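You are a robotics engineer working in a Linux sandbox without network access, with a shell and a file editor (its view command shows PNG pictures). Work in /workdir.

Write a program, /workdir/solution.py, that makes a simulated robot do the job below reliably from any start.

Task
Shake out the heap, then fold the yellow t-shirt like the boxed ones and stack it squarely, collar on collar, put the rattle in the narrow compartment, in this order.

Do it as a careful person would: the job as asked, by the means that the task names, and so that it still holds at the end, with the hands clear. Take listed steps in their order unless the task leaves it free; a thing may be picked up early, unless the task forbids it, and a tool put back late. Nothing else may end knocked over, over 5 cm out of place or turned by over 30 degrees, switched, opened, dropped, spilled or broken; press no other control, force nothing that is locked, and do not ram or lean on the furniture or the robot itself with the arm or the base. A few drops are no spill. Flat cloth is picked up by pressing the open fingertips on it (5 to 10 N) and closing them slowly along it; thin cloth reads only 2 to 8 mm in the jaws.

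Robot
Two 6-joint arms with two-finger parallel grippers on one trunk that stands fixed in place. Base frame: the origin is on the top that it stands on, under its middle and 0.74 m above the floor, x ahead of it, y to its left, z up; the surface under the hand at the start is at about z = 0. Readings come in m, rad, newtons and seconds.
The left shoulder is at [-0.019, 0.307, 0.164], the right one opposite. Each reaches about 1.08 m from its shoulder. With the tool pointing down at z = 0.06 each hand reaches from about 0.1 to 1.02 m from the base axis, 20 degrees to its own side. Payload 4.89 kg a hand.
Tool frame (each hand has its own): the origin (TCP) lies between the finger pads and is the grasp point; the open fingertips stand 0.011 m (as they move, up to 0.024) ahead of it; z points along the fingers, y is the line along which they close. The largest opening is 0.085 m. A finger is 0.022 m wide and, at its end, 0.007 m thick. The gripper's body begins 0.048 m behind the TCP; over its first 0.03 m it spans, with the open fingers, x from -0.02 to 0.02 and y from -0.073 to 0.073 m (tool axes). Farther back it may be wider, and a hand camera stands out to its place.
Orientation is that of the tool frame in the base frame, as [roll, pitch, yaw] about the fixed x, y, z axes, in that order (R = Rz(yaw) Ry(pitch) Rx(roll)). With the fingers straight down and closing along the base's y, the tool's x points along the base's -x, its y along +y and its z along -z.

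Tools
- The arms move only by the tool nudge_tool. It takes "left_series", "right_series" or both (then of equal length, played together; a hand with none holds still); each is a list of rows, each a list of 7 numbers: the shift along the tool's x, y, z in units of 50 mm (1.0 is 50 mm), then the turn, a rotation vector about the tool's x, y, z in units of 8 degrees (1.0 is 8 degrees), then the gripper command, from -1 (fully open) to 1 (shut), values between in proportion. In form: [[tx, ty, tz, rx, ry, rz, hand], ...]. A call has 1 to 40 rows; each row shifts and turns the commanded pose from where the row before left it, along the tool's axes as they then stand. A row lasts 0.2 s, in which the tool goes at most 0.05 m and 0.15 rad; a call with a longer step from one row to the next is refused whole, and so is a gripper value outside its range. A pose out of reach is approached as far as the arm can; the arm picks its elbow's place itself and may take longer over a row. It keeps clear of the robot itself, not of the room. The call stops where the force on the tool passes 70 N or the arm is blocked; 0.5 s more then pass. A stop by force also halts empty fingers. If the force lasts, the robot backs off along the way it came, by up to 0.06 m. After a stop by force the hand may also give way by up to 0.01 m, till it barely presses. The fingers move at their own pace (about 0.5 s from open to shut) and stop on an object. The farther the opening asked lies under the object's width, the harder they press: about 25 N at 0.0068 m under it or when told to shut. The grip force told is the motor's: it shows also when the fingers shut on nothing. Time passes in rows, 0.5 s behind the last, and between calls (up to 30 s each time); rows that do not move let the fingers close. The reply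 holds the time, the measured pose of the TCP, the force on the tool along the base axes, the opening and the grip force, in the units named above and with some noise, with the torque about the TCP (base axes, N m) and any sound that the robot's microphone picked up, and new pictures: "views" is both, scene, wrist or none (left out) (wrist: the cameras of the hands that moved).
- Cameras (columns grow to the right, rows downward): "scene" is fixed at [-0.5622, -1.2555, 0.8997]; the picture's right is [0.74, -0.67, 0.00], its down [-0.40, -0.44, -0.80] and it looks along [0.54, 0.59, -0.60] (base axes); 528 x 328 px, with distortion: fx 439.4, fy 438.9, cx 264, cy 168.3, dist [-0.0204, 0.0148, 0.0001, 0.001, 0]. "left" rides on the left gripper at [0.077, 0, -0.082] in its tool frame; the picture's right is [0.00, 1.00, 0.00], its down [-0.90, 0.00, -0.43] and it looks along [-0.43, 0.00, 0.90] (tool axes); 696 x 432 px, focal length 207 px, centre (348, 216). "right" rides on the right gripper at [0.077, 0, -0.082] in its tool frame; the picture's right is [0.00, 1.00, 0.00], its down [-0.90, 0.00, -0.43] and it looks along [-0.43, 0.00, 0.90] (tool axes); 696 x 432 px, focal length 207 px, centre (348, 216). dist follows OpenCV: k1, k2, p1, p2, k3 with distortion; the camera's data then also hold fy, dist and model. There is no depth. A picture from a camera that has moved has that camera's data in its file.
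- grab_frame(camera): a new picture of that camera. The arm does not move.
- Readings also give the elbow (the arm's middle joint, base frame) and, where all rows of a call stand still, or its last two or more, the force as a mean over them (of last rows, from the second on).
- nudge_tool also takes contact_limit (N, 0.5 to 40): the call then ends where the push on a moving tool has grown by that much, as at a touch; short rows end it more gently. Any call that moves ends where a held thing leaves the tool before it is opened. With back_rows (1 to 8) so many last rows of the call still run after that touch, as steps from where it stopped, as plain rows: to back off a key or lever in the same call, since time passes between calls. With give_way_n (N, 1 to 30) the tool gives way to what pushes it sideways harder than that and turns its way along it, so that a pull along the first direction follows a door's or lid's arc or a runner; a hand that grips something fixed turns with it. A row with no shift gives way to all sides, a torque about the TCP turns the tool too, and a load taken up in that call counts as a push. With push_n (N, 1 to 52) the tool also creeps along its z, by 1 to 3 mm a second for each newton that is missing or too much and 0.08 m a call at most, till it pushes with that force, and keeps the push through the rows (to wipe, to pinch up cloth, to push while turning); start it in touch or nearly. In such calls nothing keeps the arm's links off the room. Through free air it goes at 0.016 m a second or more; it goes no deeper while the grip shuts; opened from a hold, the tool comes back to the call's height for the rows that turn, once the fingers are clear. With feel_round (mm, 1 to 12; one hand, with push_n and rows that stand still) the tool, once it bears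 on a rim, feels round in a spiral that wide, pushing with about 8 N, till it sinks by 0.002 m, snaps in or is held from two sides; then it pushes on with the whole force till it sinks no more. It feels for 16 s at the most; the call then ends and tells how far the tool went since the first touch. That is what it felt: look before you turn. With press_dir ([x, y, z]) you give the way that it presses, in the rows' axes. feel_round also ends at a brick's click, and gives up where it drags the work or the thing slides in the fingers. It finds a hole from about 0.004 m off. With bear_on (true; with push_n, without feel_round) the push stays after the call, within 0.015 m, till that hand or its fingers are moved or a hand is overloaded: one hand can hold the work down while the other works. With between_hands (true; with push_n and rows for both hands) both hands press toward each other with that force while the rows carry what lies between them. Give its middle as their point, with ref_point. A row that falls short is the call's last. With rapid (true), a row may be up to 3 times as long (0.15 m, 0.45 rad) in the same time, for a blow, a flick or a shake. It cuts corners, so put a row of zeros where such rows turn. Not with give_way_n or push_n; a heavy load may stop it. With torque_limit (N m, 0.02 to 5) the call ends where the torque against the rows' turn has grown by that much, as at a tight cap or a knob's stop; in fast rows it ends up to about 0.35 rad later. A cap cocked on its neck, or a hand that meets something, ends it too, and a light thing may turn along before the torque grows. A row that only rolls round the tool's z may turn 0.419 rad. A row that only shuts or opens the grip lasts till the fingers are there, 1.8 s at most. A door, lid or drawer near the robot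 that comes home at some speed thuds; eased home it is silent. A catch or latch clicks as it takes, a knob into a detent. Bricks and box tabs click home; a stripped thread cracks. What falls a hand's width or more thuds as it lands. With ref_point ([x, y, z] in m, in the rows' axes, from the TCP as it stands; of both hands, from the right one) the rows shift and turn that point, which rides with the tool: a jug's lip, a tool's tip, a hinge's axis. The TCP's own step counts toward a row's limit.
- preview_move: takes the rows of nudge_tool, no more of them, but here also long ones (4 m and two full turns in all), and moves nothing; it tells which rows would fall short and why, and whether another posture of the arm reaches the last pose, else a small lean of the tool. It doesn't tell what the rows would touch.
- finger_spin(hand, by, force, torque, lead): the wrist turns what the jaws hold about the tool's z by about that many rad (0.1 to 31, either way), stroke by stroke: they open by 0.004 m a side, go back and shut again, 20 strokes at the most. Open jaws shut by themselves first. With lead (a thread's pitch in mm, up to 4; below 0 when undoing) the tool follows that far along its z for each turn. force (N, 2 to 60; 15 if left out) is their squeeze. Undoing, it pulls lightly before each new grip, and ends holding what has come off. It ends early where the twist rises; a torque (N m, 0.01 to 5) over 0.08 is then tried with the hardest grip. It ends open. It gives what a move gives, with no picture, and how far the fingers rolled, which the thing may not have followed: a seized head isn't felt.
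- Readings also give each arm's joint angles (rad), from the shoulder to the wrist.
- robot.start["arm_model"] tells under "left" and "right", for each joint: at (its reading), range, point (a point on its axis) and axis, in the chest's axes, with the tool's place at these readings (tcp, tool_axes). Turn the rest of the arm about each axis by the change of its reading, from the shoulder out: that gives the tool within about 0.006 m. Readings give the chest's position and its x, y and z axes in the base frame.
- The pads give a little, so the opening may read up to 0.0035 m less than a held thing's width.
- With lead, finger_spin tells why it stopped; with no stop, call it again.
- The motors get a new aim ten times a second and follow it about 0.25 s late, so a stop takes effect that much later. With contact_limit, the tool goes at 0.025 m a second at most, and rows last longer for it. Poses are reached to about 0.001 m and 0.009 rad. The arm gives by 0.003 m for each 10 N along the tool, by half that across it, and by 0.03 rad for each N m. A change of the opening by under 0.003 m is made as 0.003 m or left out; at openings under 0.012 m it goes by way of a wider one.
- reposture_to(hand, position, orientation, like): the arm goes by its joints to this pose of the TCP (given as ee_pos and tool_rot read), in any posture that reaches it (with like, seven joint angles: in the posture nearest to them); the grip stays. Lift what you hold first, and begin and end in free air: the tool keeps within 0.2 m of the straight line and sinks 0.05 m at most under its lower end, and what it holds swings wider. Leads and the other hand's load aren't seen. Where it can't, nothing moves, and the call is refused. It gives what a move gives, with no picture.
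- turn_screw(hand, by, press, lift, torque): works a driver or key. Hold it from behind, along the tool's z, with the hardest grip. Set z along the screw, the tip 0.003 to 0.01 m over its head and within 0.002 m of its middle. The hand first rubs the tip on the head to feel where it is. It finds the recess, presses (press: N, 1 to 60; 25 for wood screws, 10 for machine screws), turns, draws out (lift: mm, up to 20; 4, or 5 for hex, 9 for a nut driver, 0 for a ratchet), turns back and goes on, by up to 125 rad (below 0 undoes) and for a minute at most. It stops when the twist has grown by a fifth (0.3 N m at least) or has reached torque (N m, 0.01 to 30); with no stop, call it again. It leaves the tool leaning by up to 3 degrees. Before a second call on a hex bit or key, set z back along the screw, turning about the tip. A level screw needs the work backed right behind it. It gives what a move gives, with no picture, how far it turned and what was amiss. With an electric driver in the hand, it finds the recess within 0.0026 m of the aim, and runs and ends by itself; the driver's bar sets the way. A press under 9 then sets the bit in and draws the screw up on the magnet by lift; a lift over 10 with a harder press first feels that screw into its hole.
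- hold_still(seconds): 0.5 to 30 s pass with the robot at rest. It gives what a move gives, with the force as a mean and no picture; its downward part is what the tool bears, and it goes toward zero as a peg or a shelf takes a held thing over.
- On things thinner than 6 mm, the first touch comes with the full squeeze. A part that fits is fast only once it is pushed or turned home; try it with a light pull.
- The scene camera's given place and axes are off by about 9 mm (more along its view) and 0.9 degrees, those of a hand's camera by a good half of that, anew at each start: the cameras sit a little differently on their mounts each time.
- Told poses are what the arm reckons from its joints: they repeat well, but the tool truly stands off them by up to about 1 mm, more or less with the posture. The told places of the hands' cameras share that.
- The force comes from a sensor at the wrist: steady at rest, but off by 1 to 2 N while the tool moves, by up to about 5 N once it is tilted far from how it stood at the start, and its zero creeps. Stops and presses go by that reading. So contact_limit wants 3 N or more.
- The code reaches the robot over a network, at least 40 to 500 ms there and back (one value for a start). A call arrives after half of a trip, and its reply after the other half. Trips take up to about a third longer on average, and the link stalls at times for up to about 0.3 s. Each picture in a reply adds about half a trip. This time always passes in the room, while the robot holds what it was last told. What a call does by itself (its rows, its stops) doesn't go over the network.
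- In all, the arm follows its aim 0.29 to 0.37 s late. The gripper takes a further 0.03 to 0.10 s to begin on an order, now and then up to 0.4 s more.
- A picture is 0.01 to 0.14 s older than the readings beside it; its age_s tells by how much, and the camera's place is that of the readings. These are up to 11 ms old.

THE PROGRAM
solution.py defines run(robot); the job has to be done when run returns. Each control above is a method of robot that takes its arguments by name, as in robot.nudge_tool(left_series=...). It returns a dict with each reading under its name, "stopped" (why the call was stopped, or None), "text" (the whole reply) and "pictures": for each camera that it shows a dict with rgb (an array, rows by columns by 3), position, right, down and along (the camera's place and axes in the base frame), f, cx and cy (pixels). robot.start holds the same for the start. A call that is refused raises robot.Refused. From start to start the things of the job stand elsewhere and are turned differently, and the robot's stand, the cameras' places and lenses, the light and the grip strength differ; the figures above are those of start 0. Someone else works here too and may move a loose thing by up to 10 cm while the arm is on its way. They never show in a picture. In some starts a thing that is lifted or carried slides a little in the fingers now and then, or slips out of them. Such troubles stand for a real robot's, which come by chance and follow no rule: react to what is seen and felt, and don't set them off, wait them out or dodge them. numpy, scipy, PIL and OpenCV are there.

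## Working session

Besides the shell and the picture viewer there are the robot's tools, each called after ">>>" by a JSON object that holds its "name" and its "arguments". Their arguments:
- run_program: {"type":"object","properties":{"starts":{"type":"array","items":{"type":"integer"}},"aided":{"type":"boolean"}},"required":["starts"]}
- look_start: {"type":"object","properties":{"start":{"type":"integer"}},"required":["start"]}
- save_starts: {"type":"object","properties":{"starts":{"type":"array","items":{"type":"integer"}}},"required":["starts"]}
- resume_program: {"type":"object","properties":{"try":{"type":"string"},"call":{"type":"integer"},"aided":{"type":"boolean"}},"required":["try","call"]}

Start 0 reads:
t: 0.0
left_ee_pos: [0.4739, -0.0346, 0.2874]
left_tool_rot: [-3.142, 0.0, 3.141]
left_force: [0.0, 0.0, 0.0]
left_ft_torque: [0.0, 0.0, 0.0]
left_width: 0.0852
left_finger_force: 0.0
left_joint angles: [0.613, 0.264, 0.0, 1.422, 1.686, 1.571, 0.613]
left_elbow: [0.1461, 0.3511, 0.5738]
right_ee_pos: [0.4583, -0.4784, 0.2765]
right_tool_rot: [-3.14, 0.001, 3.14]
right_force: [0.0, 0.0, 0.0]
right_ft_torque: [0.0, 0.0, 0.0]
right_width: 0.0852
right_finger_force: 0.1
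right_joint angles: [-0.485, -0.258, 0.0, 1.974, 1.717, 1.571, -0.483]
right_elbow: [-0.033, -0.3631, 0.5749]
chest position: [0.0, 0.0, 0.1641]
chest axes: [[1.0, 0.0004, 0.0], [-0.0004, 1.0, 0.0], [0.0, 0.0, 1.0]]
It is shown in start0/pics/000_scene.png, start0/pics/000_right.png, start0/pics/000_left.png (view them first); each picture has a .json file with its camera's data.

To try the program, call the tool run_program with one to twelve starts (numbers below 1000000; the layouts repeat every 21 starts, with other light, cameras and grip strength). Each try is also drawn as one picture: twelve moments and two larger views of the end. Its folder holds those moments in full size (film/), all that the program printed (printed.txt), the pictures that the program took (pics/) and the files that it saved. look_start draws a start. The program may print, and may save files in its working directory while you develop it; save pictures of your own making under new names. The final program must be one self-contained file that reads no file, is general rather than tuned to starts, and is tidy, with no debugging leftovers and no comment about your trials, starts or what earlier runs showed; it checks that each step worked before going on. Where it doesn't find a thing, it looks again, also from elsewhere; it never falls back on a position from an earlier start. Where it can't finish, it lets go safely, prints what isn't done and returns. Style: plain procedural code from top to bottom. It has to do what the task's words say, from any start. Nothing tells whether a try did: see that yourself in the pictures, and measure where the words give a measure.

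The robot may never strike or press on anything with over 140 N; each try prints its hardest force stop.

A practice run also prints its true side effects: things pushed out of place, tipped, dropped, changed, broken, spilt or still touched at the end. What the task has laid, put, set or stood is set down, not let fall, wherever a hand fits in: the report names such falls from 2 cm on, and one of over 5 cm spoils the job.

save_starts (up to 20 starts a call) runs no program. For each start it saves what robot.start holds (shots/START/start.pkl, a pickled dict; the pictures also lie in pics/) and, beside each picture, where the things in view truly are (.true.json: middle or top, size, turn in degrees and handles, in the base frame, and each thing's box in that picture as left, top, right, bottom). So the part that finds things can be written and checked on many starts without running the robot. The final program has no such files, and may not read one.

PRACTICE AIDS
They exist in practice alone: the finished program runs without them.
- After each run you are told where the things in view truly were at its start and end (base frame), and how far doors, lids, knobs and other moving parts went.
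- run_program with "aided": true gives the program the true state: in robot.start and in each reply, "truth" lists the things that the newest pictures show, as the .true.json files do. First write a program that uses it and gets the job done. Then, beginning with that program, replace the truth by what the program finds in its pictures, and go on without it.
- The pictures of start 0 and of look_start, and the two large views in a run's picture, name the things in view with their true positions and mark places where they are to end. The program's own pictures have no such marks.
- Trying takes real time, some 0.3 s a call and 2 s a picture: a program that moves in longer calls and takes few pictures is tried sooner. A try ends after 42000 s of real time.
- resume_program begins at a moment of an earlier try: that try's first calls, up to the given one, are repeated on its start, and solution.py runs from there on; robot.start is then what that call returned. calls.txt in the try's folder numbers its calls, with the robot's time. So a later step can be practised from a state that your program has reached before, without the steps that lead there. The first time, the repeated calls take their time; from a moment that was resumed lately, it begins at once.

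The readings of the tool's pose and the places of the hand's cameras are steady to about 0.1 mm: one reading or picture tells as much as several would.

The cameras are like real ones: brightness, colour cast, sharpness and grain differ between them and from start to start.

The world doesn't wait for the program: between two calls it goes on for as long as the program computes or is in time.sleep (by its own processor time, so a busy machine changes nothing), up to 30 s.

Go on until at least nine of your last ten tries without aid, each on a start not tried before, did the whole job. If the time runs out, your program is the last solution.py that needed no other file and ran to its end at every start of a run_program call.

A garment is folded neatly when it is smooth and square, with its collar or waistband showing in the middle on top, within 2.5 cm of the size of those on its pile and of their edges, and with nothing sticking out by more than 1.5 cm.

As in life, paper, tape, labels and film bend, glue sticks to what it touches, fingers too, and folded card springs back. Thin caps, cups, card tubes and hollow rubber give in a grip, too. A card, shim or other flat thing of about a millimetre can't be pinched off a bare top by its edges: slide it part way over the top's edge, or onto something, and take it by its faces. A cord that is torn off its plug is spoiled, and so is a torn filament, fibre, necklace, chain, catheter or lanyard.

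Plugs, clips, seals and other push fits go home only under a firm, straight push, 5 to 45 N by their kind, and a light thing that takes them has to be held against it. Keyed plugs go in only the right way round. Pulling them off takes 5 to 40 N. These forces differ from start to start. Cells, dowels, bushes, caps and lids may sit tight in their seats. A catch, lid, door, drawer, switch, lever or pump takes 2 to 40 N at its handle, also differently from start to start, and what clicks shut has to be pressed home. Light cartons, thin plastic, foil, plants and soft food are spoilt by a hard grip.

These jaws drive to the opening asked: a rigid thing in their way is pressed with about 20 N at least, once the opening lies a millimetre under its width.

```bash
cd /workdir; ls -laR . | head -50; cat start0/pics/*.json; nproc; free -g; python3 -c "import numpy, scipy, cv2, PIL, sys; print(sys.version, numpy.__version__, scipy.__version__, cv2.__version__, PIL.__version__)"; pip list 2>/dev/null
```

```text
.:
total 16
drwxr-xr-x  4 agent agent 4096 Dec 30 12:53 .
drwxr-xr-x 22 root  root  4096 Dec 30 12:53 ..
drwxr-xr-x  2 agent agent 4096 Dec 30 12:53 pics
drwxr-xr-x  3 agent agent 4096 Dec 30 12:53 start0

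./pics:
total 8
drwxr-xr-x 2 agent agent 4096 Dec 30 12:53 .
drwxr-xr-x 4 agent agent 4096 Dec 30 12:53 ..

./start0:
total 12
drwxr-xr-x 3 agent agent 4096 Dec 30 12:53 .
drwxr-xr-x 4 agent agent 4096 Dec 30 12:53 ..
drwxr-xr-x 2 agent agent 4096 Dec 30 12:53 pics

./start0/pics:
total 960
drwxr-xr-x 2 agent agent   4096 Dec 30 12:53 .
drwxr-xr-x 3 agent agent   4096 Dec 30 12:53 ..
-rw-r--r-- 1 agent agent    193 Jan  1  1970 000_left.json
-rw-r--r-- 1 agent agent 320137 Jan  1  1970 000_left.png
-rw-r--r-- 1 agent agent    195 Jan  1  1970 000_right.json
-rw-r--r-- 1 agent agent 397606 Jan  1  1970 000_right.png
-rw-r--r-- 1 agent agent    275 Jan  1  1970 000_scene.json
-rw-r--r-- 1 agent agent 235294 Jan  1  1970 000_scene.png
{"position": [0.397, -0.0339, 0.3695], "right": [0.0, 1.0, -0.0029], "down": [0.9028, 0.0013, 0.4301], "along": [0.4301, -0.0026, -0.9028], "f": 207.4, "cx": 348.0, "cy": 216.0, "age_s": 0.094}{"position": [0.382, -0.4783, 0.3556], "right": [0.0022, 1.0, -0.0035], "down": [0.9021, -0.0005, 0.4315], "along": [0.4315, -0.0042, -0.9021], "f": 207.4, "cx": 348.0, "cy": 216.0, "age_s": 0.1}{"position": [-0.5622, -1.2555, 0.8997], "right": [0.7404, -0.6722, 0.0], "down": [-0.4006, -0.4413, -0.803], "along": [0.5398, 0.5945, -0.596], "f": 439.4, "cx": 264.0, "cy": 168.3, "fy": 438.9, "dist": [-0.0204, 0.0148, 0.0001, 0.001, 0], "model": "radial", "age_s": 0.126}2
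               total        used        free      shared  buff/cache   available
Mem:               3           0           3           0           0           3
Swap:              0           0           0
3.13.15 (main, Aug  5 2026, 12:25:43) [GCC 15.3.0] 2.3.5 1.16.1 4.12.0 12.3.0
```

View /workdir/start0/pics/000_scene.png

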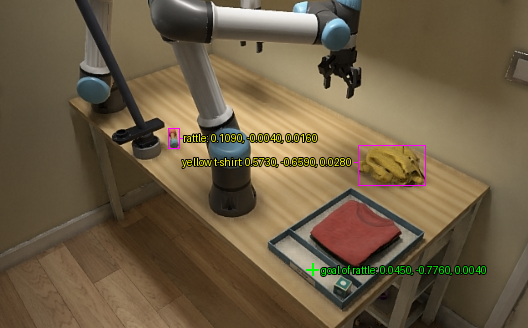

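View /workdir/start0/pics/000_left.png

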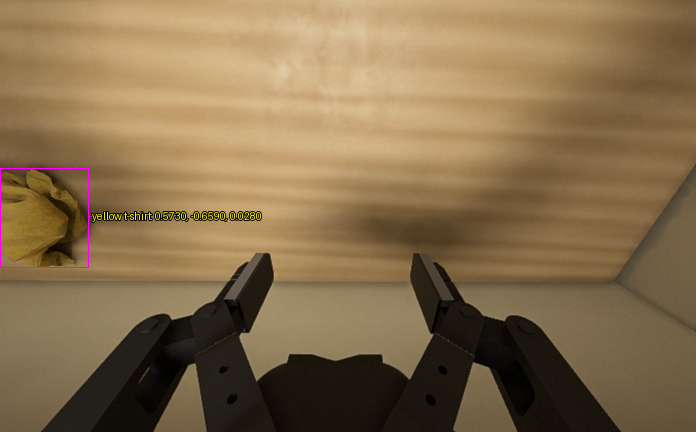

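View /workdir/start0/pics/000_right.png

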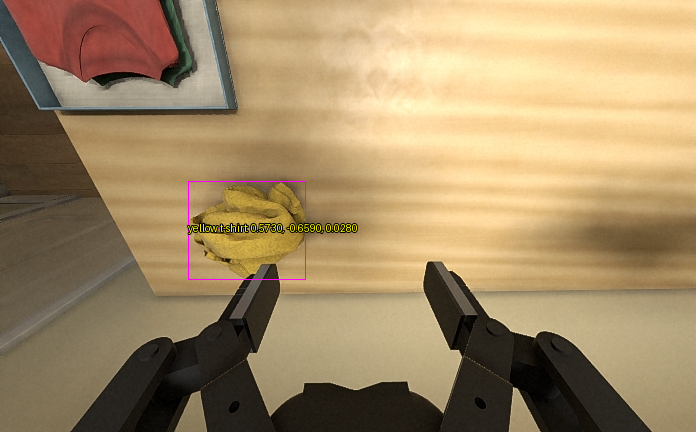

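>>> {"name": "save_starts", "arguments": {"starts": [0,1,2,3,4,5,6,7,8,9,10,11,12,13,14,15,16,17,18,19]}}

```text
shots/0: start.pkl, pics/000_scene.true.json, pics/000_right.true.json, pics/000_left.true.json
shots/1: start.pkl, pics/000_scene.true.json, pics/000_right.true.json, pics/000_left.true.json
shots/2: start.pkl, pics/000_scene.true.json, pics/000_right.true.json, pics/000_left.true.json
shots/3: start.pkl, pics/000_scene.true.json, pics/000_right.true.json, pics/000_left.true.json
shots/4: start.pkl, pics/000_scene.true.json, pics/000_right.true.json, pics/000_left.true.json
shots/5: start.pkl, pics/000_scene.true.json, pics/000_right.true.json, pics/000_left.true.json
shots/6: start.pkl, pics/000_scene.true.json, pics/000_right.true.json, pics/000_left.true.json
shots/7: start.pkl, pics/000_scene.true.json, pics/000_right.true.json, pics/000_left.true.json
shots/8: start.pkl, pics/000_scene.true.json, pics/000_right.true.json, pics/000_left.true.json
shots/9: start.pkl, pics/000_scene.true.json, pics/000_right.true.json, pics/000_left.true.json
shots/10: start.pkl, pics/000_scene.true.json, pics/000_right.true.json, pics/000_left.true.json
shots/11: start.pkl, pics/000_scene.true.json, pics/000_right.true.json, pics/000_left.true.json
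shots/12: start.pkl, pics/000_scene.true.json, pics/000_right.true.json, pics/000_left.true.json
shots/13: start.pkl, pics/000_scene.true.json, pics/000_right.true.json, pics/000_left.true.json
shots/14: start.pkl, pics/000_scene.true.json, pics/000_right.true.json, pics/000_left.true.json
shots/15: start.pkl, pics/000_scene.true.json, pics/000_right.true.json, pics/000_left.true.json
shots/16: start.pkl, pics/000_scene.true.json, pics/000_right.true.json, pics/000_left.true.json
shots/17: start.pkl, pics/000_scene.true.json, pics/000_right.true.json, pics/000_left.true.json
shots/18: start.pkl, pics/000_scene.true.json, pics/000_right.true.json, pics/000_left.true.json
shots/19: start.pkl, pics/000_scene.true.json, pics/000_right.true.json, pics/000_left.true.json
```

>>> {"name": "look_start", "arguments": {"start": 1}}

```text
t: 0.0
left_ee_pos: [0.474, -0.0227, 0.2794]
left_tool_rot: [-3.141, 0.0, -3.14]
left_force: [0.0, 0.0, 0.0]
left_ft_torque: [0.0, 0.0, 0.0]
left_width: 0.0852
left_finger_force: 0.1
left_joint angles: [0.597, 0.246, 0.0, 1.466, 1.71, 1.571, 0.597]
left_elbow: [0.141, 0.356, 0.576]
right_ee_pos: [0.3914, -0.5006, 0.3564]
right_tool_rot: [-3.138, 0.002, -3.14]
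right_force: [0.0, 0.0, 0.0]
right_ft_torque: [0.0, 0.0, 0.0]
right_width: 0.0852
right_finger_force: 0.1
right_joint angles: [-0.642, -0.428, 0.0, 1.878, 1.452, 1.573, -0.644]
right_elbow: [-0.0769, -0.3089, 0.5508]
chest position: [0.0001, -0.0001, 0.164]
chest axes: [[1.0, 0.0004, 0.0], [-0.0004, 1.0, 0.0], [0.0, 0.0, 1.0]]
pictures: runs/002_start1/pics/000_scene.png, runs/002_start1/pics/000_right.png, runs/002_start1/pics/000_left.png
```

```bash
cd /workdir; ls; ls shots/0 shots/0/pics runs/*; cat shots/0/pics/*.true.json; python3 -c "
import pickle
d=pickle.load(open('shots/0/start.pkl','rb'))
for k,v in d.items():
    if k=='pictures':
        for c,p in v.items(): print(c,{a:(b if a!='rgb' else b.shape) for a,b in p.items()})
    else: print(k,':',v)
"
```

```text
pics
runs
shots
start0
runs/002_start1:
pics

shots/0:
pics
start.pkl

shots/0/pics:
000_left.json
000_left.png
000_left.true.json
000_right.json
000_right.png
000_right.true.json
000_scene.json
000_scene.png
000_scene.true.json
{"time_s": 0.0, "things": [{"name": "yellow t-shirt", "centre": [0.573, -0.659, 0.028], "corners": [[0.473, -0.593, 0.013], [0.571, -0.771, 0.011], [0.695, -0.693, 0.007], [0.565, -0.56, 0.038]], "top_z": 0.073, "own_corners": [[0.508, -0.649, 0.002], [0.547, -0.732, 0.002], [0.581, -0.755, 0.001], [0.519, -0.583, 0.001]], "lies_open": 0.2, "neck": [0.674, -0.667, 0.002], "box": [0, 168, 88, 267]}, {"name": "rattle", "centre": [0.109, -0.004, 0.016], "size": [0.102, 0.031, 0.031], "yaw": -118.0, "tilt": 0, "foot_top_z": [0.0, 0.031]}, {"name": "narrow compartment", "top": [0.045, -0.776, 0.004], "size": [0.26, 0.076], "yaw": -90.0}]}{"time_s": 0.0, "things": [{"name": "yellow t-shirt", "centre": [0.573, -0.659, 0.028], "corners": [[0.473, -0.593, 0.013], [0.571, -0.771, 0.011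], [0.695, -0.693, 0.007], [0.565, -0.56, 0.038]], "top_z": 0.073, "own_corners": [[0.508, -0.649, 0.002], [0.547, -0.732, 0.002], [0.581, -0.755, 0.001], [0.519, -0.583, 0.001]], "lies_open": 0.2, "neck": [0.674, -0.667, 0.002], "box": [188, 181, 305, 279]}, {"name": "rattle", "centre": [0.109, -0.004, 0.016], "size": [0.102, 0.031, 0.031], "yaw": -118.0, "tilt": 0, "foot_top_z": [0.0, 0.031]}, {"name": "narrow compartment", "top": [0.045, -0.776, 0.004], "size": [0.26, 0.076], "yaw": -90.0}]}{"time_s": 0.0, "things": [{"name": "yellow t-shirt", "centre": [0.573, -0.659, 0.028], "corners": [[0.473, -0.593, 0.013], [0.571, -0.771, 0.011], [0.695, -0.693, 0.007], [0.565, -0.56, 0.038]], "top_z": 0.073, "own_corners": [[0.508, -0.649, 0.002], [0.547, -0.732, 0.002], [0.581, -0.755, 0.001], [0.519, -0.583, 0.001]], "lies_open": 0.2, "neck": [0.674, -0.667, 0.002], "box": [358, 145, 425, 185]}, {"name": "rattle", "centre": [0.109, -0.004, 0.016], "size": [0.102, 0.031, 0.031], "yaw": -118.0, "tilt": 0, "foot_top_z": [0.0, 0.031], "box": [168, 128, 179, 148]}, {"name": "narrow compartment", "top": [0.045, -0.776, 0.004], "size": [0.26, 0.076], "yaw": -90.0}]}stopped : None
text : t: 0.0
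left_ee_pos: [0.4739, -0.0346, 0.2874]
left_tool_rot: [-3.142, 0.0, 3.141]
left_force: [0.0, 0.0, 0.0]
left_ft_torque: [0.0, 0.0, 0.0]
left_width: 0.0852
left_finger_force: 0.0
left_joint angles: [0.613, 0.264, 0.0, 1.422, 1.686, 1.571, 0.613]
left_elbow: [0.1461, 0.3511, 0.5738]
right_ee_pos: [0.4583, -0.4784, 0.2765]
right_tool_rot: [-3.14, 0.001, 3.14]
right_force: [0.0, 0.0, 0.0]
right_ft_torque: [0.0, 0.0, 0.0]
right_width: 0.0852
right_finger_force: 0.1
right_joint angles: [-0.485, -0.258, 0.0, 1.974, 1.717, 1.571, -0.483]
right_elbow: [-0.033, -0.3631, 0.5749]
chest position: [0.0, 0.0, 0.1641]
chest axes: [[1.0, 0.0004, 0.0], [-0.0004, 1.0, 0.0], [0.0, 0.0, 1.0]]
t : 0.0
left_ee_pos : [0.4739, -0.0346, 0.2874]
left_tool_rot : [-3.142, 0.0, 3.141]
left_force : [0.0, 0.0, 0.0]
left_ft_torque : [0.0, 0.0, 0.0]
left_width : 0.0852
left_finger_force : 0.0
left_joint angles : [0.613, 0.264, 0.0, 1.422, 1.686, 1.571, 0.613]
left_elbow : [0.1461, 0.3511, 0.5738]
right_ee_pos : [0.4583, -0.4784, 0.2765]
right_tool_rot : [-3.14, 0.001, 3.14]
right_force : [0.0, 0.0, 0.0]
right_ft_torque : [0.0, 0.0, 0.0]
right_width : 0.0852
right_finger_force : 0.1
right_joint angles : [-0.485, -0.258, 0.0, 1.974, 1.717, 1.571, -0.483]
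right_elbow : [-0.033, -0.3631, 0.5749]
chest position : [0.0, 0.0, 0.1641]
chest axes : [[1.0, 0.0004, 0.0], [-0.0004, 1.0, 0.0], [0.0, 0.0, 1.0]]
scene {'position': array([-0.5622, -1.2555,  0.8997]), 'right': array([ 0.7404, -0.6722,  0.    ]), 'down': array([-0.4006, -0.4413, -0.803 ]), 'along': array([ 0.5398,  0.5945, -0.596 ]), 'f': 439.4, 'cx': 264.0, 'cy': 168.3, 'fy': 438.9, 'dist': array([-0.0204,  0.0148,  0.0001,  0.001 ,  0.    ]), 'model': 'radial', 'age_s': 0.126, 'rgb': (328, 528, 3)}
right {'position': array([ 0.382 , -0.4783,  0.3556]), 'right': array([ 0.0022,  1.    , -0.0035]), 'down': array([ 9.021e-01, -5.000e-04,  4.315e-01]), 'along': array([ 0.4315, -0.0042, -0.9021]), 'f': 207.4, 'cx': 348.0, 'cy': 216.0, 'age_s': 0.1, 'rgb': (432, 696, 3)}
left {'position': array([ 0.397 , -0.0339,  0.3695]), 'right': array([ 0.    ,  1.    , -0.0029]), 'down': array([0.9028, 0.0013, 0.4301]), 'along': array([ 0.4301, -0.0026, -0.9028]), 'f': 207.4, 'cx': 348.0, 'cy': 216.0, 'age_s': 0.094, 'rgb': (432, 696, 3)}
arm_model : {'left': {'at': [0.61279, 0.26267, 0.0, 1.42297, 1.68581, 1.5701, 0.61313], 'range': [[-2.96706, 2.96706], [-1.65806, 1.95477], [0.0, 0.0], [0.03491, 2.86234], [-1.15192, 4.76475], [-2.96706, 2.96706], [-3.05433, 3.05433]], 'point': [[0.06, 0.42, 0.0], [-0.0194, 0.3071, 0.0], [-0.0194, 0.3071, 0.0], [0.1463, 0.3508, 0.4105], [0.4648, 0.1268, 0.3655], [0.3918, 0.023, 0.3655], [0.4736, -0.0346, 0.2656]], 'axis': [[0.0, 0.0, -1.0], [0.5751, 0.8181, 0.0], [0.0, 0.0, 0.0], [0.5751, 0.8181, 0.0], [-0.5751, -0.8181, 0.0], [0.8181, -0.5751, 0.0002], [0.0002, 0.0007, 1.0]], 'slides': [False, False, False, False, False, False, False], 'tcp': [0.4736, -0.0347, 0.1235], 'tool_axes': [[-1.0, -0.0004, 0.0002], [-0.0004, 1.0, -0.0007], [-0.0002, -0.0007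, -1.0]]}, 'right': {'at': [-0.48503, -0.25866, 0.0, 1.97432, 1.71723, 1.57149, -0.48363], 'range': [[-2.96706, 2.96706], [-1.65806, 1.95477], [0.0, 0.0], [0.03491, 2.86234], [-1.15192, 4.76475], [-2.96706, 2.96706], [-3.05433, 3.05433]], 'point': [[0.06, -0.42, 0.0], [0.1243, -0.2979, 0.0], [0.1243, -0.2979, 0.0], [-0.0329, -0.3631, 0.4109], [0.3102, -0.544, 0.3543], [0.3694, -0.4316, 0.3543], [0.458, -0.4784, 0.2545]], 'axis': [[0.0, 0.0, 1.0], [0.4662, 0.8847, 0.0], [0.0, 0.0, 0.0], [0.4662, 0.8847, 0.0], [-0.4662, -0.8847, 0.0], [-0.8847, 0.4662, -0.0016], [0.0011, -0.0013, -1.0]], 'slides': [False, False, False, False, False, False, False], 'tcp': [0.4582, -0.4786, 0.1124], 'tool_axes': [[-1.0, 0.0015, -0.0011], [0.0015, 1.0, -0.0013], [0.0011, -0.0013, -1.0]]}}
```

```bash
cd /workdir; mkdir -p v; python3 -c "
from PIL import Image, ImageDraw
for g in range(2):
    W=Image.new('RGB',(528*3,328*4))
    for i in range(12):
        s=g*12+i
        if s>19: break
        im=Image.open(f'shots/{s}/pics/000_scene.png').convert('RGB'); ImageDraw.Draw(im).text((5,5),str(s),fill=(255,0,255))
        W.paste(im,((i%3)*528,(i//3)*328))
    W.save(f'v/scenes{g}.png')
"
```

```text
(no output)
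```

View /workdir/v/scenes0.png

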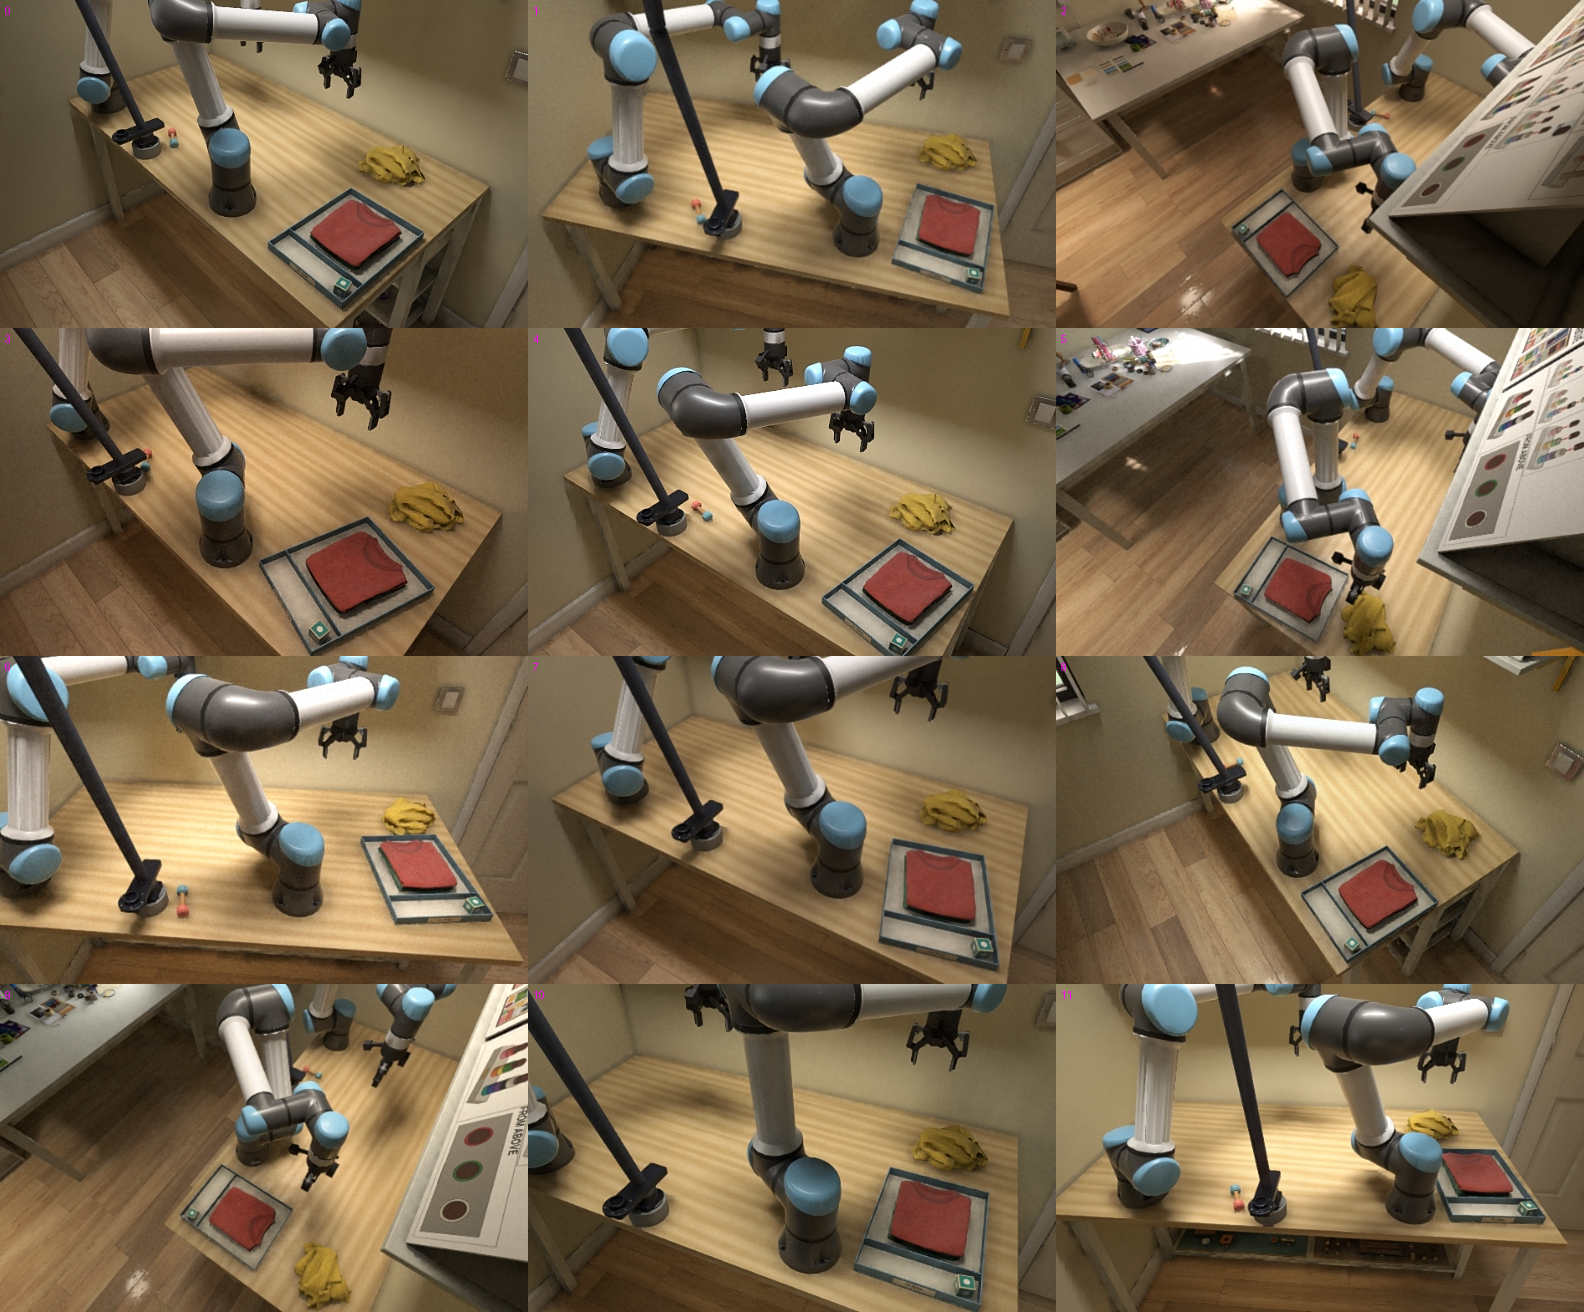

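View /workdir/v/scenes1.png

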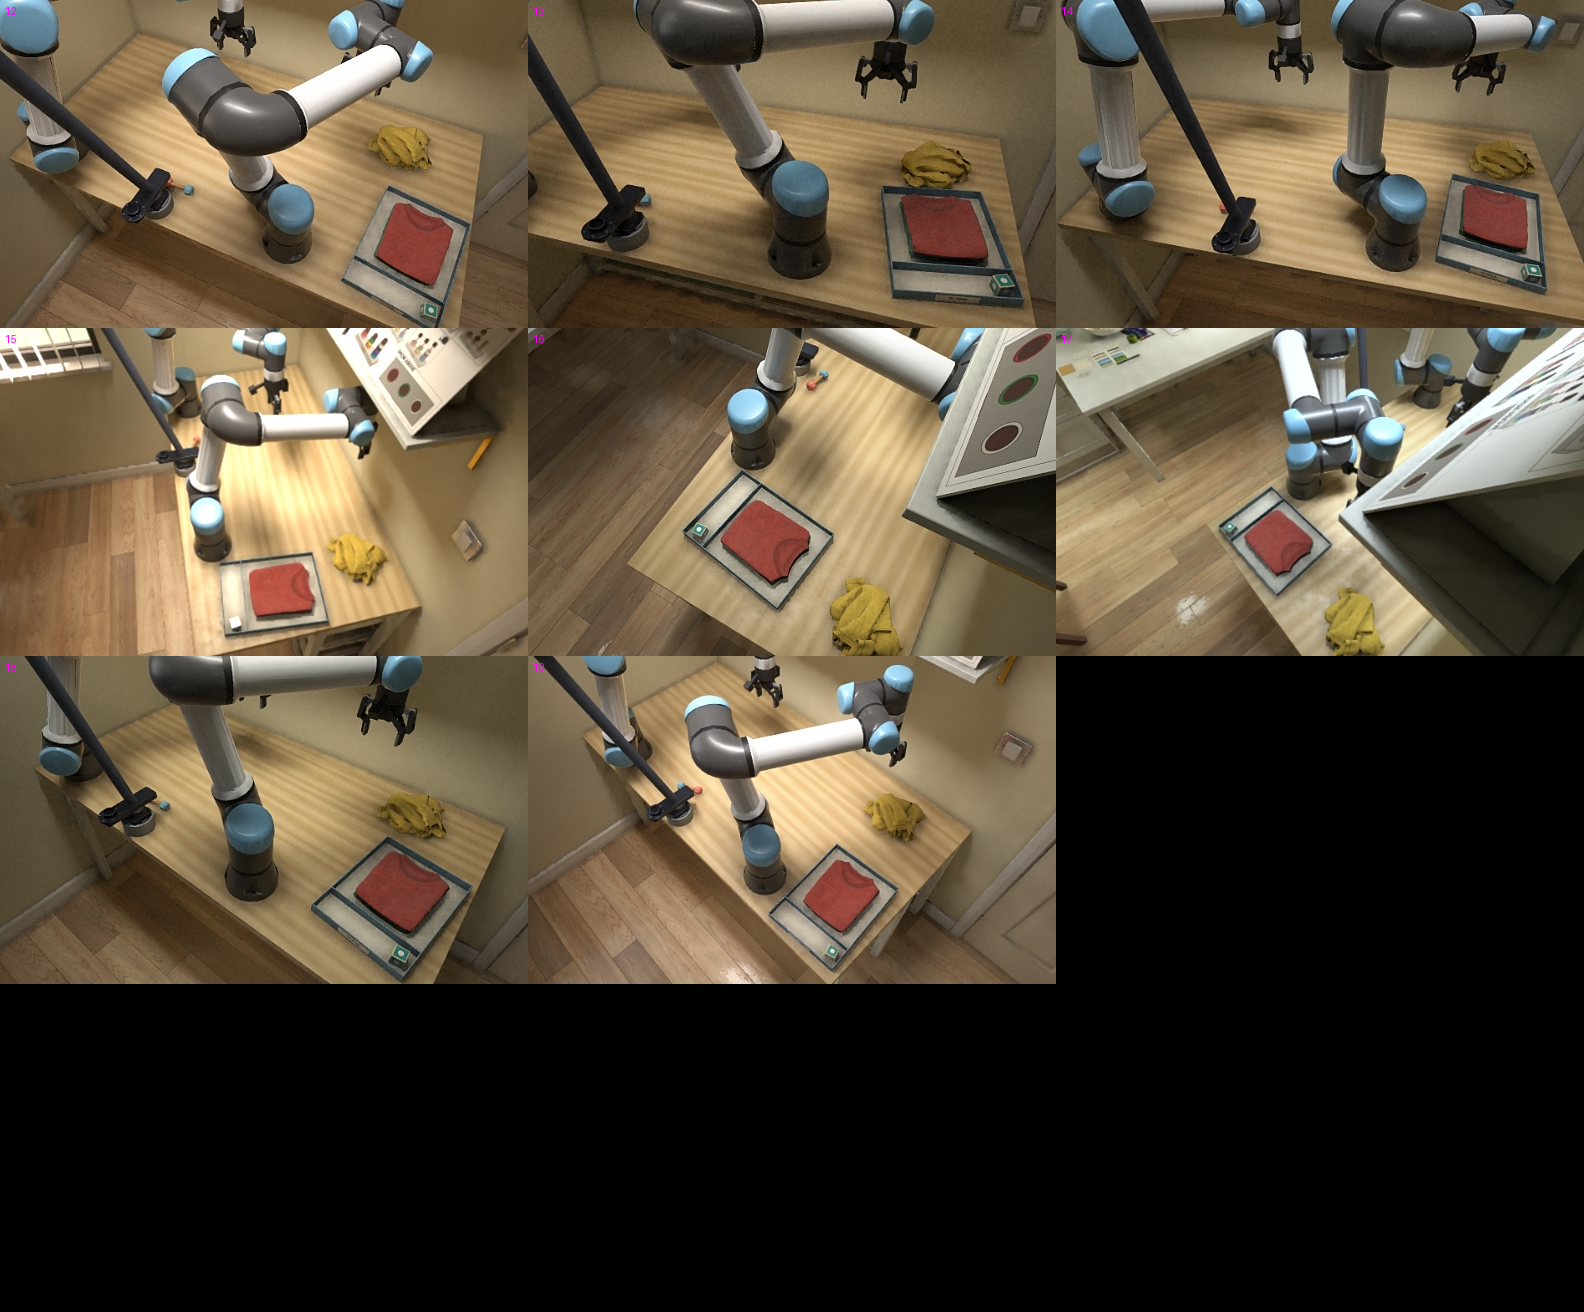

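```bash
cd /workdir; python3 -c "
import json,pickle
for s in range(20):
    d=json.load(open(f'shots/{s}/pics/000_scene.true.json'))
    p=pickle.load(open(f'shots/{s}/start.pkl','rb'))
    print(s, p['left_ee_pos'],p['right_ee_pos'],p['pictures']['scene']['position'])
    for t in d['things']:
        print('   ',{k:v for k,v in t.items() if k not in ('corners','own_corners','box','tilt')})
"
```

```text
0 [0.4739, -0.0346, 0.2874] [0.4583, -0.4784, 0.2765] [-0.5622 -1.2555  0.8997]
    {'name': 'yellow t-shirt', 'centre': [0.573, -0.659, 0.028], 'top_z': 0.073, 'lies_open': 0.2, 'neck': [0.674, -0.667, 0.002]}
    {'name': 'rattle', 'centre': [0.109, -0.004, 0.016], 'size': [0.102, 0.031, 0.031], 'yaw': -118.0, 'foot_top_z': [0.0, 0.031]}
    {'name': 'narrow compartment', 'top': [0.045, -0.776, 0.004], 'size': [0.26, 0.076], 'yaw': -90.0}
1 [0.474, -0.0227, 0.2794] [0.3914, -0.5006, 0.3564] [-0.8528 -0.4348  1.1311]
    {'name': 'yellow t-shirt', 'centre': [0.552, -0.71, 0.028], 'top_z': 0.073, 'lies_open': 0.2, 'neck': [0.642, -0.757, 0.002]}
    {'name': 'rattle', 'centre': [0.03, 0.112, 0.016], 'size': [0.102, 0.031, 0.031], 'yaw': -144.0, 'foot_top_z': [0.0, 0.031]}
    {'name': 'narrow compartment', 'top': [0.007, -0.677, 0.004], 'size': [0.26, 0.076], 'yaw': -100.0}
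    {'name': 'folded red t-shirt', 'centre': [0.177, -0.708, 0.035], 'size': [0.189, 0.229, 0.021], 'yaw': -99.0, 'foot_top_z': [0.025, 0.046]}
2 [0.56, -0.036, 0.3187] [0.4616, -0.4836, 0.2825] [ 0.5768 -0.8422  1.0503]
    {'name': 'yellow t-shirt', 'centre': [0.553, -0.654, 0.028], 'top_z': 0.073, 'lies_open': 0.2, 'neck': [0.653, -0.674, 0.002]}
    {'name': 'rattle', 'centre': [0.047, 0.137, 0.016], 'size': [0.102, 0.031, 0.031], 'yaw': -155.0, 'foot_top_z': [0.0, 0.031]}
    {'name': 'narrow compartment', 'top': [0.067, -0.681, 0.004], 'size': [0.26, 0.076], 'yaw': -91.0}
    {'name': 'folded red t-shirt', 'centre': [0.24, -0.688, 0.035], 'size': [0.189, 0.229, 0.021], 'yaw': -91.0, 'foot_top_z': [0.025, 0.046]}
    {'name': 'folded green t-shirt', 'centre': [0.247, -0.688, 0.014], 'size': [0.189, 0.229, 0.021], 'yaw': -92.0, 'foot_top_z': [0.002, 0.026]}
    {'name': 'keepsake box', 'centre': [0.205, -0.685, 0.015], 'size': [0.266, 0.356, 0.03], 'yaw': -91.0, 'foot_top_z': [0.0, 0.03]}
3 [0.5604, -0.0204, 0.3069] [0.4014, -0.5536, 0.3238] [-0.3017 -0.9247  0.7943]
    {'name': 'yellow t-shirt', 'centre': [0.579, -0.75, 0.028], 'top_z': 0.073, 'lies_open': 0.21, 'neck': [0.679, -0.735, 0.002]}
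    {'name': 'rattle', 'centre': [0.102, 0.063, 0.016], 'size': [0.102, 0.031, 0.031], 'yaw': -127.0, 'foot_top_z': [0.0, 0.031]}
    {'name': 'narrow compartment', 'top': [0.071, -0.673, 0.004], 'size': [0.26, 0.076], 'yaw': -109.0}
    {'name': 'folded red t-shirt', 'centre': [0.233, -0.732, 0.035], 'size': [0.189, 0.229, 0.021], 'yaw': -109.0, 'foot_top_z': [0.025, 0.046]}
    {'name': 'folded green t-shirt', 'centre': [0.239, -0.732, 0.014], 'size': [0.189, 0.229, 0.021], 'yaw': -110.0, 'foot_top_z': [0.002, 0.026]}
    {'name': 'keepsake box', 'centre': [0.201, -0.718, 0.015], 'size': [0.266, 0.356, 0.03], 'yaw': -109.0, 'foot_top_z': [0.0, 0.03]}
4 [0.5603, -0.0171, 0.3395] [0.4093, -0.433, 0.2878] [-0.6635 -0.9922  0.9917]
    {'name': 'yellow t-shirt', 'centre': [0.559, -0.668, 0.028], 'top_z': 0.073, 'lies_open': 0.2, 'neck': [0.654, -0.704, 0.002]}
    {'name': 'rattle', 'centre': [0.108, -0.035, 0.016], 'size': [0.102, 0.031, 0.031], 'yaw': -104.0, 'foot_top_z': [0.0, 0.031]}
    {'name': 'narrow compartment', 'top': [0.046, -0.728, 0.004], 'size': [0.26, 0.076], 'yaw': -101.0}
5 [0.5595, -0.0385, 0.3076] [0.445, -0.6183, 0.2598] [ 0.4738 -0.8761  1.0619]
    {'name': 'yellow t-shirt', 'centre': [0.52, -0.647, 0.028], 'top_z': 0.073, 'lies_open': 0.21, 'neck': [0.621, -0.663, 0.002]}
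    {'name': 'rattle', 'centre': [0.059, 0.137, 0.016], 'size': [0.102, 0.031, 0.031], 'yaw': -73.0, 'foot_top_z': [0.0, 0.031]}
    {'name': 'narrow compartment', 'top': [0.077, -0.684, 0.004], 'size': [0.26, 0.076], 'yaw': -86.0}
    {'name': 'folded red t-shirt', 'centre': [0.25, -0.673, 0.035], 'size': [0.189, 0.229, 0.021], 'yaw': -85.0, 'foot_top_z': [0.025, 0.046]}
    {'name': 'folded green t-shirt', 'centre': [0.259, -0.668, 0.014], 'size': [0.189, 0.229, 0.021], 'yaw': -86.0, 'foot_top_z': [0.002, 0.026]}
    {'name': 'keepsake box', 'centre': [0.214, -0.674, 0.015], 'size': [0.266, 0.356, 0.03], 'yaw': -86.0, 'foot_top_z': [0.0, 0.03]}
6 [0.5607, -0.0169, 0.3055] [0.3935, -0.5382, 0.3024] [-0.6543 -0.3684  0.7835]
    {'name': 'yellow t-shirt', 'centre': [0.483, -0.837, 0.028], 'top_z': 0.073, 'lies_open': 0.2, 'neck': [0.584, -0.824, 0.002]}
    {'name': 'rattle', 'centre': [0.006, -0.093, 0.016], 'size': [0.102, 0.031, 0.031], 'yaw': 16.0, 'foot_top_z': [0.0, 0.031]}
    {'name': 'narrow compartment', 'top': [0.037, -0.811, 0.004], 'size': [0.26, 0.076], 'yaw': -83.0}
    {'name': 'folded red t-shirt', 'centre': [0.208, -0.792, 0.035], 'size': [0.189, 0.229, 0.021], 'yaw': -82.0, 'foot_top_z': [0.025, 0.046]}
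    {'name': 'folded green t-shirt', 'centre': [0.217, -0.785, 0.014], 'size': [0.189, 0.229, 0.021], 'yaw': -84.0, 'foot_top_z': [0.002, 0.026]}
7 [0.5584, -0.0548, 0.3221] [0.4072, -0.4679, 0.3676] [-0.6062 -0.6456  0.8131]
    {'name': 'yellow t-shirt', 'centre': [0.504, -0.647, 0.028], 'top_z': 0.073, 'lies_open': 0.2, 'neck': [0.606, -0.651, 0.002]}
    {'name': 'narrow compartment', 'top': [-0.011, -0.714, 0.004], 'size': [0.26, 0.076], 'yaw': -77.0}
8 [0.3865, -0.0414, 0.3493] [0.4356, -0.5252, 0.2893] [-0.3113 -1.1339  1.1826]
    {'name': 'yellow t-shirt', 'centre': [0.572, -0.634, 0.028], 'top_z': 0.073, 'lies_open': 0.21, 'neck': [0.664, -0.676, 0.002]}
    {'name': 'rattle', 'centre': [0.073, 0.144, 0.016], 'size': [0.102, 0.031, 0.031], 'yaw': -3.0, 'foot_top_z': [0.0, 0.031]}
    {'name': 'narrow compartment', 'top': [0.03, -0.685, 0.004], 'size': [0.26, 0.076], 'yaw': -91.0}
    {'name': 'folded red t-shirt', 'centre': [0.203, -0.69, 0.035], 'size': [0.189, 0.229, 0.021], 'yaw': -90.0, 'foot_top_z': [0.025, 0.046]}
    {'name': 'folded green t-shirt', 'centre': [0.21, -0.69, 0.014], 'size': [0.189, 0.229, 0.021], 'yaw': -92.0, 'foot_top_z': [0.002, 0.026]}
    {'name': 'light switch rocker', 'centre': [0.734, -0.8, 0.403], 'handles': [[0.735, -0.8, 0.383]], 'moves': 'turns', 'axis': [0.0, -1.0, 0.0], 'pivot': [0.735, -0.8, 0.403], 'now': 7.0, 'shut_open': [-7.0, 7.0]}
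    {'name': 'keepsake box', 'centre': [0.167, -0.688, 0.015], 'size': [0.266, 0.356, 0.03], 'yaw': -91.0, 'foot_top_z': [0.0, 0.03]}
9 [0.3843, -0.0561, 0.334] [0.3627, -0.4974, 0.264] [ 0.4227 -0.8431  1.0739]
    {'name': 'yellow t-shirt', 'centre': [0.548, -0.707, 0.028], 'top_z': 0.073, 'lies_open': 0.21, 'neck': [0.65, -0.71, 0.002]}
    {'name': 'rattle', 'centre': [0.065, 0.129, 0.016], 'size': [0.102, 0.031, 0.031], 'yaw': -1.0, 'foot_top_z': [0.0, 0.031]}
    {'name': 'narrow compartment', 'top': [0.028, -0.685, 0.004], 'size': [0.26, 0.076], 'yaw': -91.0}
    {'name': 'folded red t-shirt', 'centre': [0.2, -0.69, 0.035], 'size': [0.189, 0.229, 0.021], 'yaw': -90.0, 'foot_top_z': [0.025, 0.046]}
    {'name': 'folded green t-shirt', 'centre': [0.208, -0.689, 0.014], 'size': [0.189, 0.229, 0.021], 'yaw': -91.0, 'foot_top_z': [0.002, 0.026]}
    {'name': 'keepsake box', 'centre': [0.165, -0.687, 0.015], 'size': [0.266, 0.356, 0.03], 'yaw': -91.0, 'foot_top_z': [0.0, 0.03]}
10 [0.3885, -0.0026, 0.3597] [0.5082, -0.5772, 0.3069] [-0.5354 -0.6337  0.7988]
    {'name': 'yellow t-shirt', 'centre': [0.56, -0.681, 0.028], 'top_z': 0.073, 'lies_open': 0.2, 'neck': [0.656, -0.716, 0.002]}
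    {'name': 'narrow compartment', 'top': [0.078, -0.667, 0.004], 'size': [0.26, 0.076], 'yaw': -90.0}
    {'name': 'light switch rocker', 'centre': [0.734, -0.85, 0.403], 'handles': [[0.735, -0.85, 0.383]], 'moves': 'turns', 'axis': [0.0, -1.0, 0.0], 'pivot': [0.735, -0.85, 0.403], 'now': 7.0, 'shut_open': [-7.0, 7.0]}
    {'name': 'folded red t-shirt', 'centre': [0.251, -0.669, 0.035], 'size': [0.189, 0.229, 0.021], 'yaw': -89.0, 'foot_top_z': [0.025, 0.046]}
    {'name': 'folded green t-shirt', 'centre': [0.258, -0.667, 0.014], 'size': [0.189, 0.229, 0.021], 'yaw': -91.0, 'foot_top_z': [0.002, 0.026]}
    {'name': 'keepsake box', 'centre': [0.215, -0.667, 0.015], 'size': [0.266, 0.356, 0.03], 'yaw': -90.0, 'foot_top_z': [0.0, 0.03]}
11 [0.4682, -0.0792, 0.3389] [0.3692, -0.5164, 0.2919] [-0.7196 -0.1985  0.7135]
    {'name': 'yellow t-shirt', 'centre': [0.545, -0.575, 0.028], 'top_z': 0.073, 'lies_open': 0.2, 'neck': [0.637, -0.619, 0.002]}
    {'name': 'rattle', 'centre': [0.045, 0.112, 0.016], 'size': [0.102, 0.031, 0.031], 'yaw': 24.0, 'foot_top_z': [0.0, 0.031]}
    {'name': 'narrow compartment', 'top': [0.049, -0.659, 0.004], 'size': [0.26, 0.076], 'yaw': -88.0}
    {'name': 'folded red t-shirt', 'centre': [0.222, -0.654, 0.035], 'size': [0.189, 0.229, 0.021], 'yaw': -87.0, 'foot_top_z': [0.025, 0.046]}
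    {'name': 'folded green t-shirt', 'centre': [0.231, -0.651, 0.014], 'size': [0.189, 0.229, 0.021], 'yaw': -88.0, 'foot_top_z': [0.002, 0.026]}
    {'name': 'keepsake box', 'centre': [0.186, -0.654, 0.015], 'size': [0.266, 0.356, 0.03], 'yaw': -88.0, 'foot_top_z': [0.0, 0.03]}
12 [0.4719, -0.0542, 0.2882] [0.4578, -0.4715, 0.2996] [-0.3742 -0.5236  1.0156]
    {'name': 'yellow t-shirt', 'centre': [0.544, -0.663, 0.028], 'top_z': 0.073, 'lies_open': 0.2, 'neck': [0.627, -0.721, 0.002]}
    {'name': 'rattle', 'centre': [0.083, -0.029, 0.016], 'size': [0.102, 0.031, 0.031], 'yaw': -88.0, 'foot_top_z': [0.0, 0.031]}
    {'name': 'narrow compartment', 'top': [0.03, -0.743, 0.004], 'size': [0.26, 0.076], 'yaw': -98.0}
13 [0.469, -0.0739, 0.2626] [0.3821, -0.5474, 0.2773] [-0.6347 -0.5944  0.765 ]
    {'name': 'yellow t-shirt', 'centre': [0.494, -0.716, 0.028], 'top_z': 0.073, 'lies_open': 0.21, 'neck': [0.595, -0.704, 0.002]}
    {'name': 'rattle', 'centre': [0.107, 0.057, 0.016], 'size': [0.102, 0.031, 0.031], 'yaw': -63.0, 'foot_top_z': [0.0, 0.031]}
    {'name': 'narrow compartment', 'top': [0.056, -0.766, 0.004], 'size': [0.26, 0.076], 'yaw': -80.0}
    {'name': 'folded red t-shirt', 'centre': [0.226, -0.737, 0.035], 'size': [0.189, 0.229, 0.021], 'yaw': -79.0, 'foot_top_z': [0.025, 0.046]}
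    {'name': 'folded green t-shirt', 'centre': [0.235, -0.729, 0.014], 'size': [0.189, 0.229, 0.021], 'yaw': -81.0, 'foot_top_z': [0.002, 0.026]}
    {'name': 'keepsake box', 'centre': [0.191, -0.742, 0.015], 'size': [0.266, 0.356, 0.03], 'yaw': -80.0, 'foot_top_z': [0.0, 0.03]}
14 [0.474, -0.0291, 0.2763] [0.5142, -0.6131, 0.278] [-0.5869 -0.3584  0.8251]
    {'name': 'yellow t-shirt', 'centre': [0.511, -0.773, 0.028], 'top_z': 0.073, 'lies_open': 0.2, 'neck': [0.603, -0.817, 0.002]}
    {'name': 'rattle', 'centre': [0.105, 0.062, 0.016], 'size': [0.102, 0.031, 0.031], 'yaw': -84.0, 'foot_top_z': [0.0, 0.031]}
    {'name': 'narrow compartment', 'top': [0.057, -0.673, 0.004], 'size': [0.26, 0.076], 'yaw': -100.0}
    {'name': 'light switch rocker', 'centre': [0.734, -0.9, 0.403], 'handles': [[0.735, -0.9, 0.383]], 'moves': 'turns', 'axis': [0.0, -1.0, 0.0], 'pivot': [0.735, -0.9, 0.403], 'now': 7.0, 'shut_open': [-7.0, 7.0]}
    {'name': 'folded red t-shirt', 'centre': [0.226, -0.705, 0.035], 'size': [0.189, 0.229, 0.021], 'yaw': -99.0, 'foot_top_z': [0.025, 0.046]}
    {'name': 'folded green t-shirt', 'centre': [0.233, -0.711, 0.014], 'size': [0.189, 0.229, 0.021], 'yaw': -101.0, 'foot_top_z': [0.002, 0.026]}
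    {'name': 'keepsake box', 'centre': [0.192, -0.697, 0.015], 'size': [0.266, 0.356, 0.03], 'yaw': -100.0, 'foot_top_z': [0.0, 0.03]}
15 [0.3848, -0.0502, 0.3239] [0.6534, -0.2822, 0.2719] [ 0.0702 -1.1846  1.277 ]
    {'name': 'yellow t-shirt', 'centre': [0.586, -0.601, 0.028], 'top_z': 0.073, 'lies_open': 0.2, 'neck': [0.687, -0.613, 0.002]}
    {'name': 'rattle', 'centre': [0.05, 0.136, 0.016], 'size': [0.102, 0.031, 0.031], 'yaw': -124.0, 'foot_top_z': [0.0, 0.031]}
    {'name': 'narrow compartment', 'top': [0.099, -0.651, 0.004], 'size': [0.26, 0.076], 'yaw': -95.0}
16 [0.3873, -0.0252, 0.3487] [0.6534, -0.2815, 0.2714] [ 0.4806 -0.9453  0.9771]
    {'name': 'yellow t-shirt', 'centre': [0.605, -0.745, 0.028], 'top_z': 0.073, 'lies_open': 0.2, 'neck': [0.704, -0.768, 0.002]}
    {'name': 'rattle', 'centre': [0.105, -0.037, 0.016], 'size': [0.102, 0.031, 0.031], 'yaw': 77.0, 'foot_top_z': [0.0, 0.031]}
    {'name': 'narrow compartment', 'top': [0.097, -0.65, 0.004], 'size': [0.26, 0.076], 'yaw': -99.0}
17 [0.388, -0.0161, 0.3553] [0.4043, -0.4571, 0.3119] [ 0.6216 -0.8118  1.0131]
    {'name': 'yellow t-shirt', 'centre': [0.589, -0.648, 0.028], 'top_z': 0.073, 'lies_open': 0.21, 'neck': [0.689, -0.633, 0.002]}
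    {'name': 'rattle', 'centre': [0.096, 0.118, 0.016], 'size': [0.102, 0.031, 0.031], 'yaw': 56.0, 'foot_top_z': [0.0, 0.031]}
    {'name': 'narrow compartment', 'top': [0.035, -0.664, 0.004], 'size': [0.26, 0.076], 'yaw': -87.0}
    {'name': 'folded red t-shirt', 'centre': [0.208, -0.657, 0.035], 'size': [0.189, 0.229, 0.021], 'yaw': -86.0, 'foot_top_z': [0.025, 0.046]}
    {'name': 'folded green t-shirt', 'centre': [0.217, -0.653, 0.014], 'size': [0.189, 0.229, 0.021], 'yaw': -88.0, 'foot_top_z': [0.002, 0.026]}
    {'name': 'keepsake box', 'centre': [0.172, -0.657, 0.015], 'size': [0.266, 0.356, 0.03], 'yaw': -87.0, 'foot_top_z': [0.0, 0.03]}
18 [0.4672, -0.0858, 0.2816] [0.4483, -0.5494, 0.3289] [-0.4212 -0.8462  0.8204]
    {'name': 'yellow t-shirt', 'centre': [0.588, -0.674, 0.028], 'top_z': 0.073, 'lies_open': 0.2, 'neck': [0.682, -0.715, 0.002]}
    {'name': 'rattle', 'centre': [0.103, 0.037, 0.016], 'size': [0.102, 0.031, 0.031], 'yaw': -86.0, 'foot_top_z': [0.0, 0.031]}
    {'name': 'narrow compartment', 'top': [0.103, -0.742, 0.004], 'size': [0.26, 0.076], 'yaw': -97.0}
    {'name': 'folded red t-shirt', 'centre': [0.274, -0.767, 0.035], 'size': [0.189, 0.229, 0.021], 'yaw': -97.0, 'foot_top_z': [0.025, 0.046]}
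    {'name': 'folded green t-shirt', 'centre': [0.281, -0.771, 0.014], 'size': [0.189, 0.229, 0.021], 'yaw': -98.0, 'foot_top_z': [0.002, 0.026]}
    {'name': 'keepsake box', 'centre': [0.239, -0.76, 0.015], 'size': [0.266, 0.356, 0.03], 'yaw': -97.0, 'foot_top_z': [0.0, 0.03]}
19 [0.4749, -0.0022, 0.2887] [0.4882, -0.513, 0.354] [-0.3191 -0.9571  1.2665]
    {'name': 'yellow t-shirt', 'centre': [0.575, -0.588, 0.028], 'top_z': 0.073, 'lies_open': 0.2, 'neck': [0.66, -0.644, 0.002]}
    {'name': 'rattle', 'centre': [0.104, 0.077, 0.016], 'size': [0.102, 0.031, 0.031], 'yaw': 118.0, 'foot_top_z': [0.0, 0.031]}
    {'name': 'narrow compartment', 'top': [0.014, -0.669, 0.004], 'size': [0.26, 0.076], 'yaw': -87.0}
    {'name': 'light switch rocker', 'centre': [0.734, -0.8, 0.403], 'handles': [[0.735, -0.8, 0.383]], 'moves': 'turns', 'axis': [0.0, -1.0, 0.0], 'pivot': [0.735, -0.8, 0.403], 'now': 7.0, 'shut_open': [-7.0, 7.0]}
```

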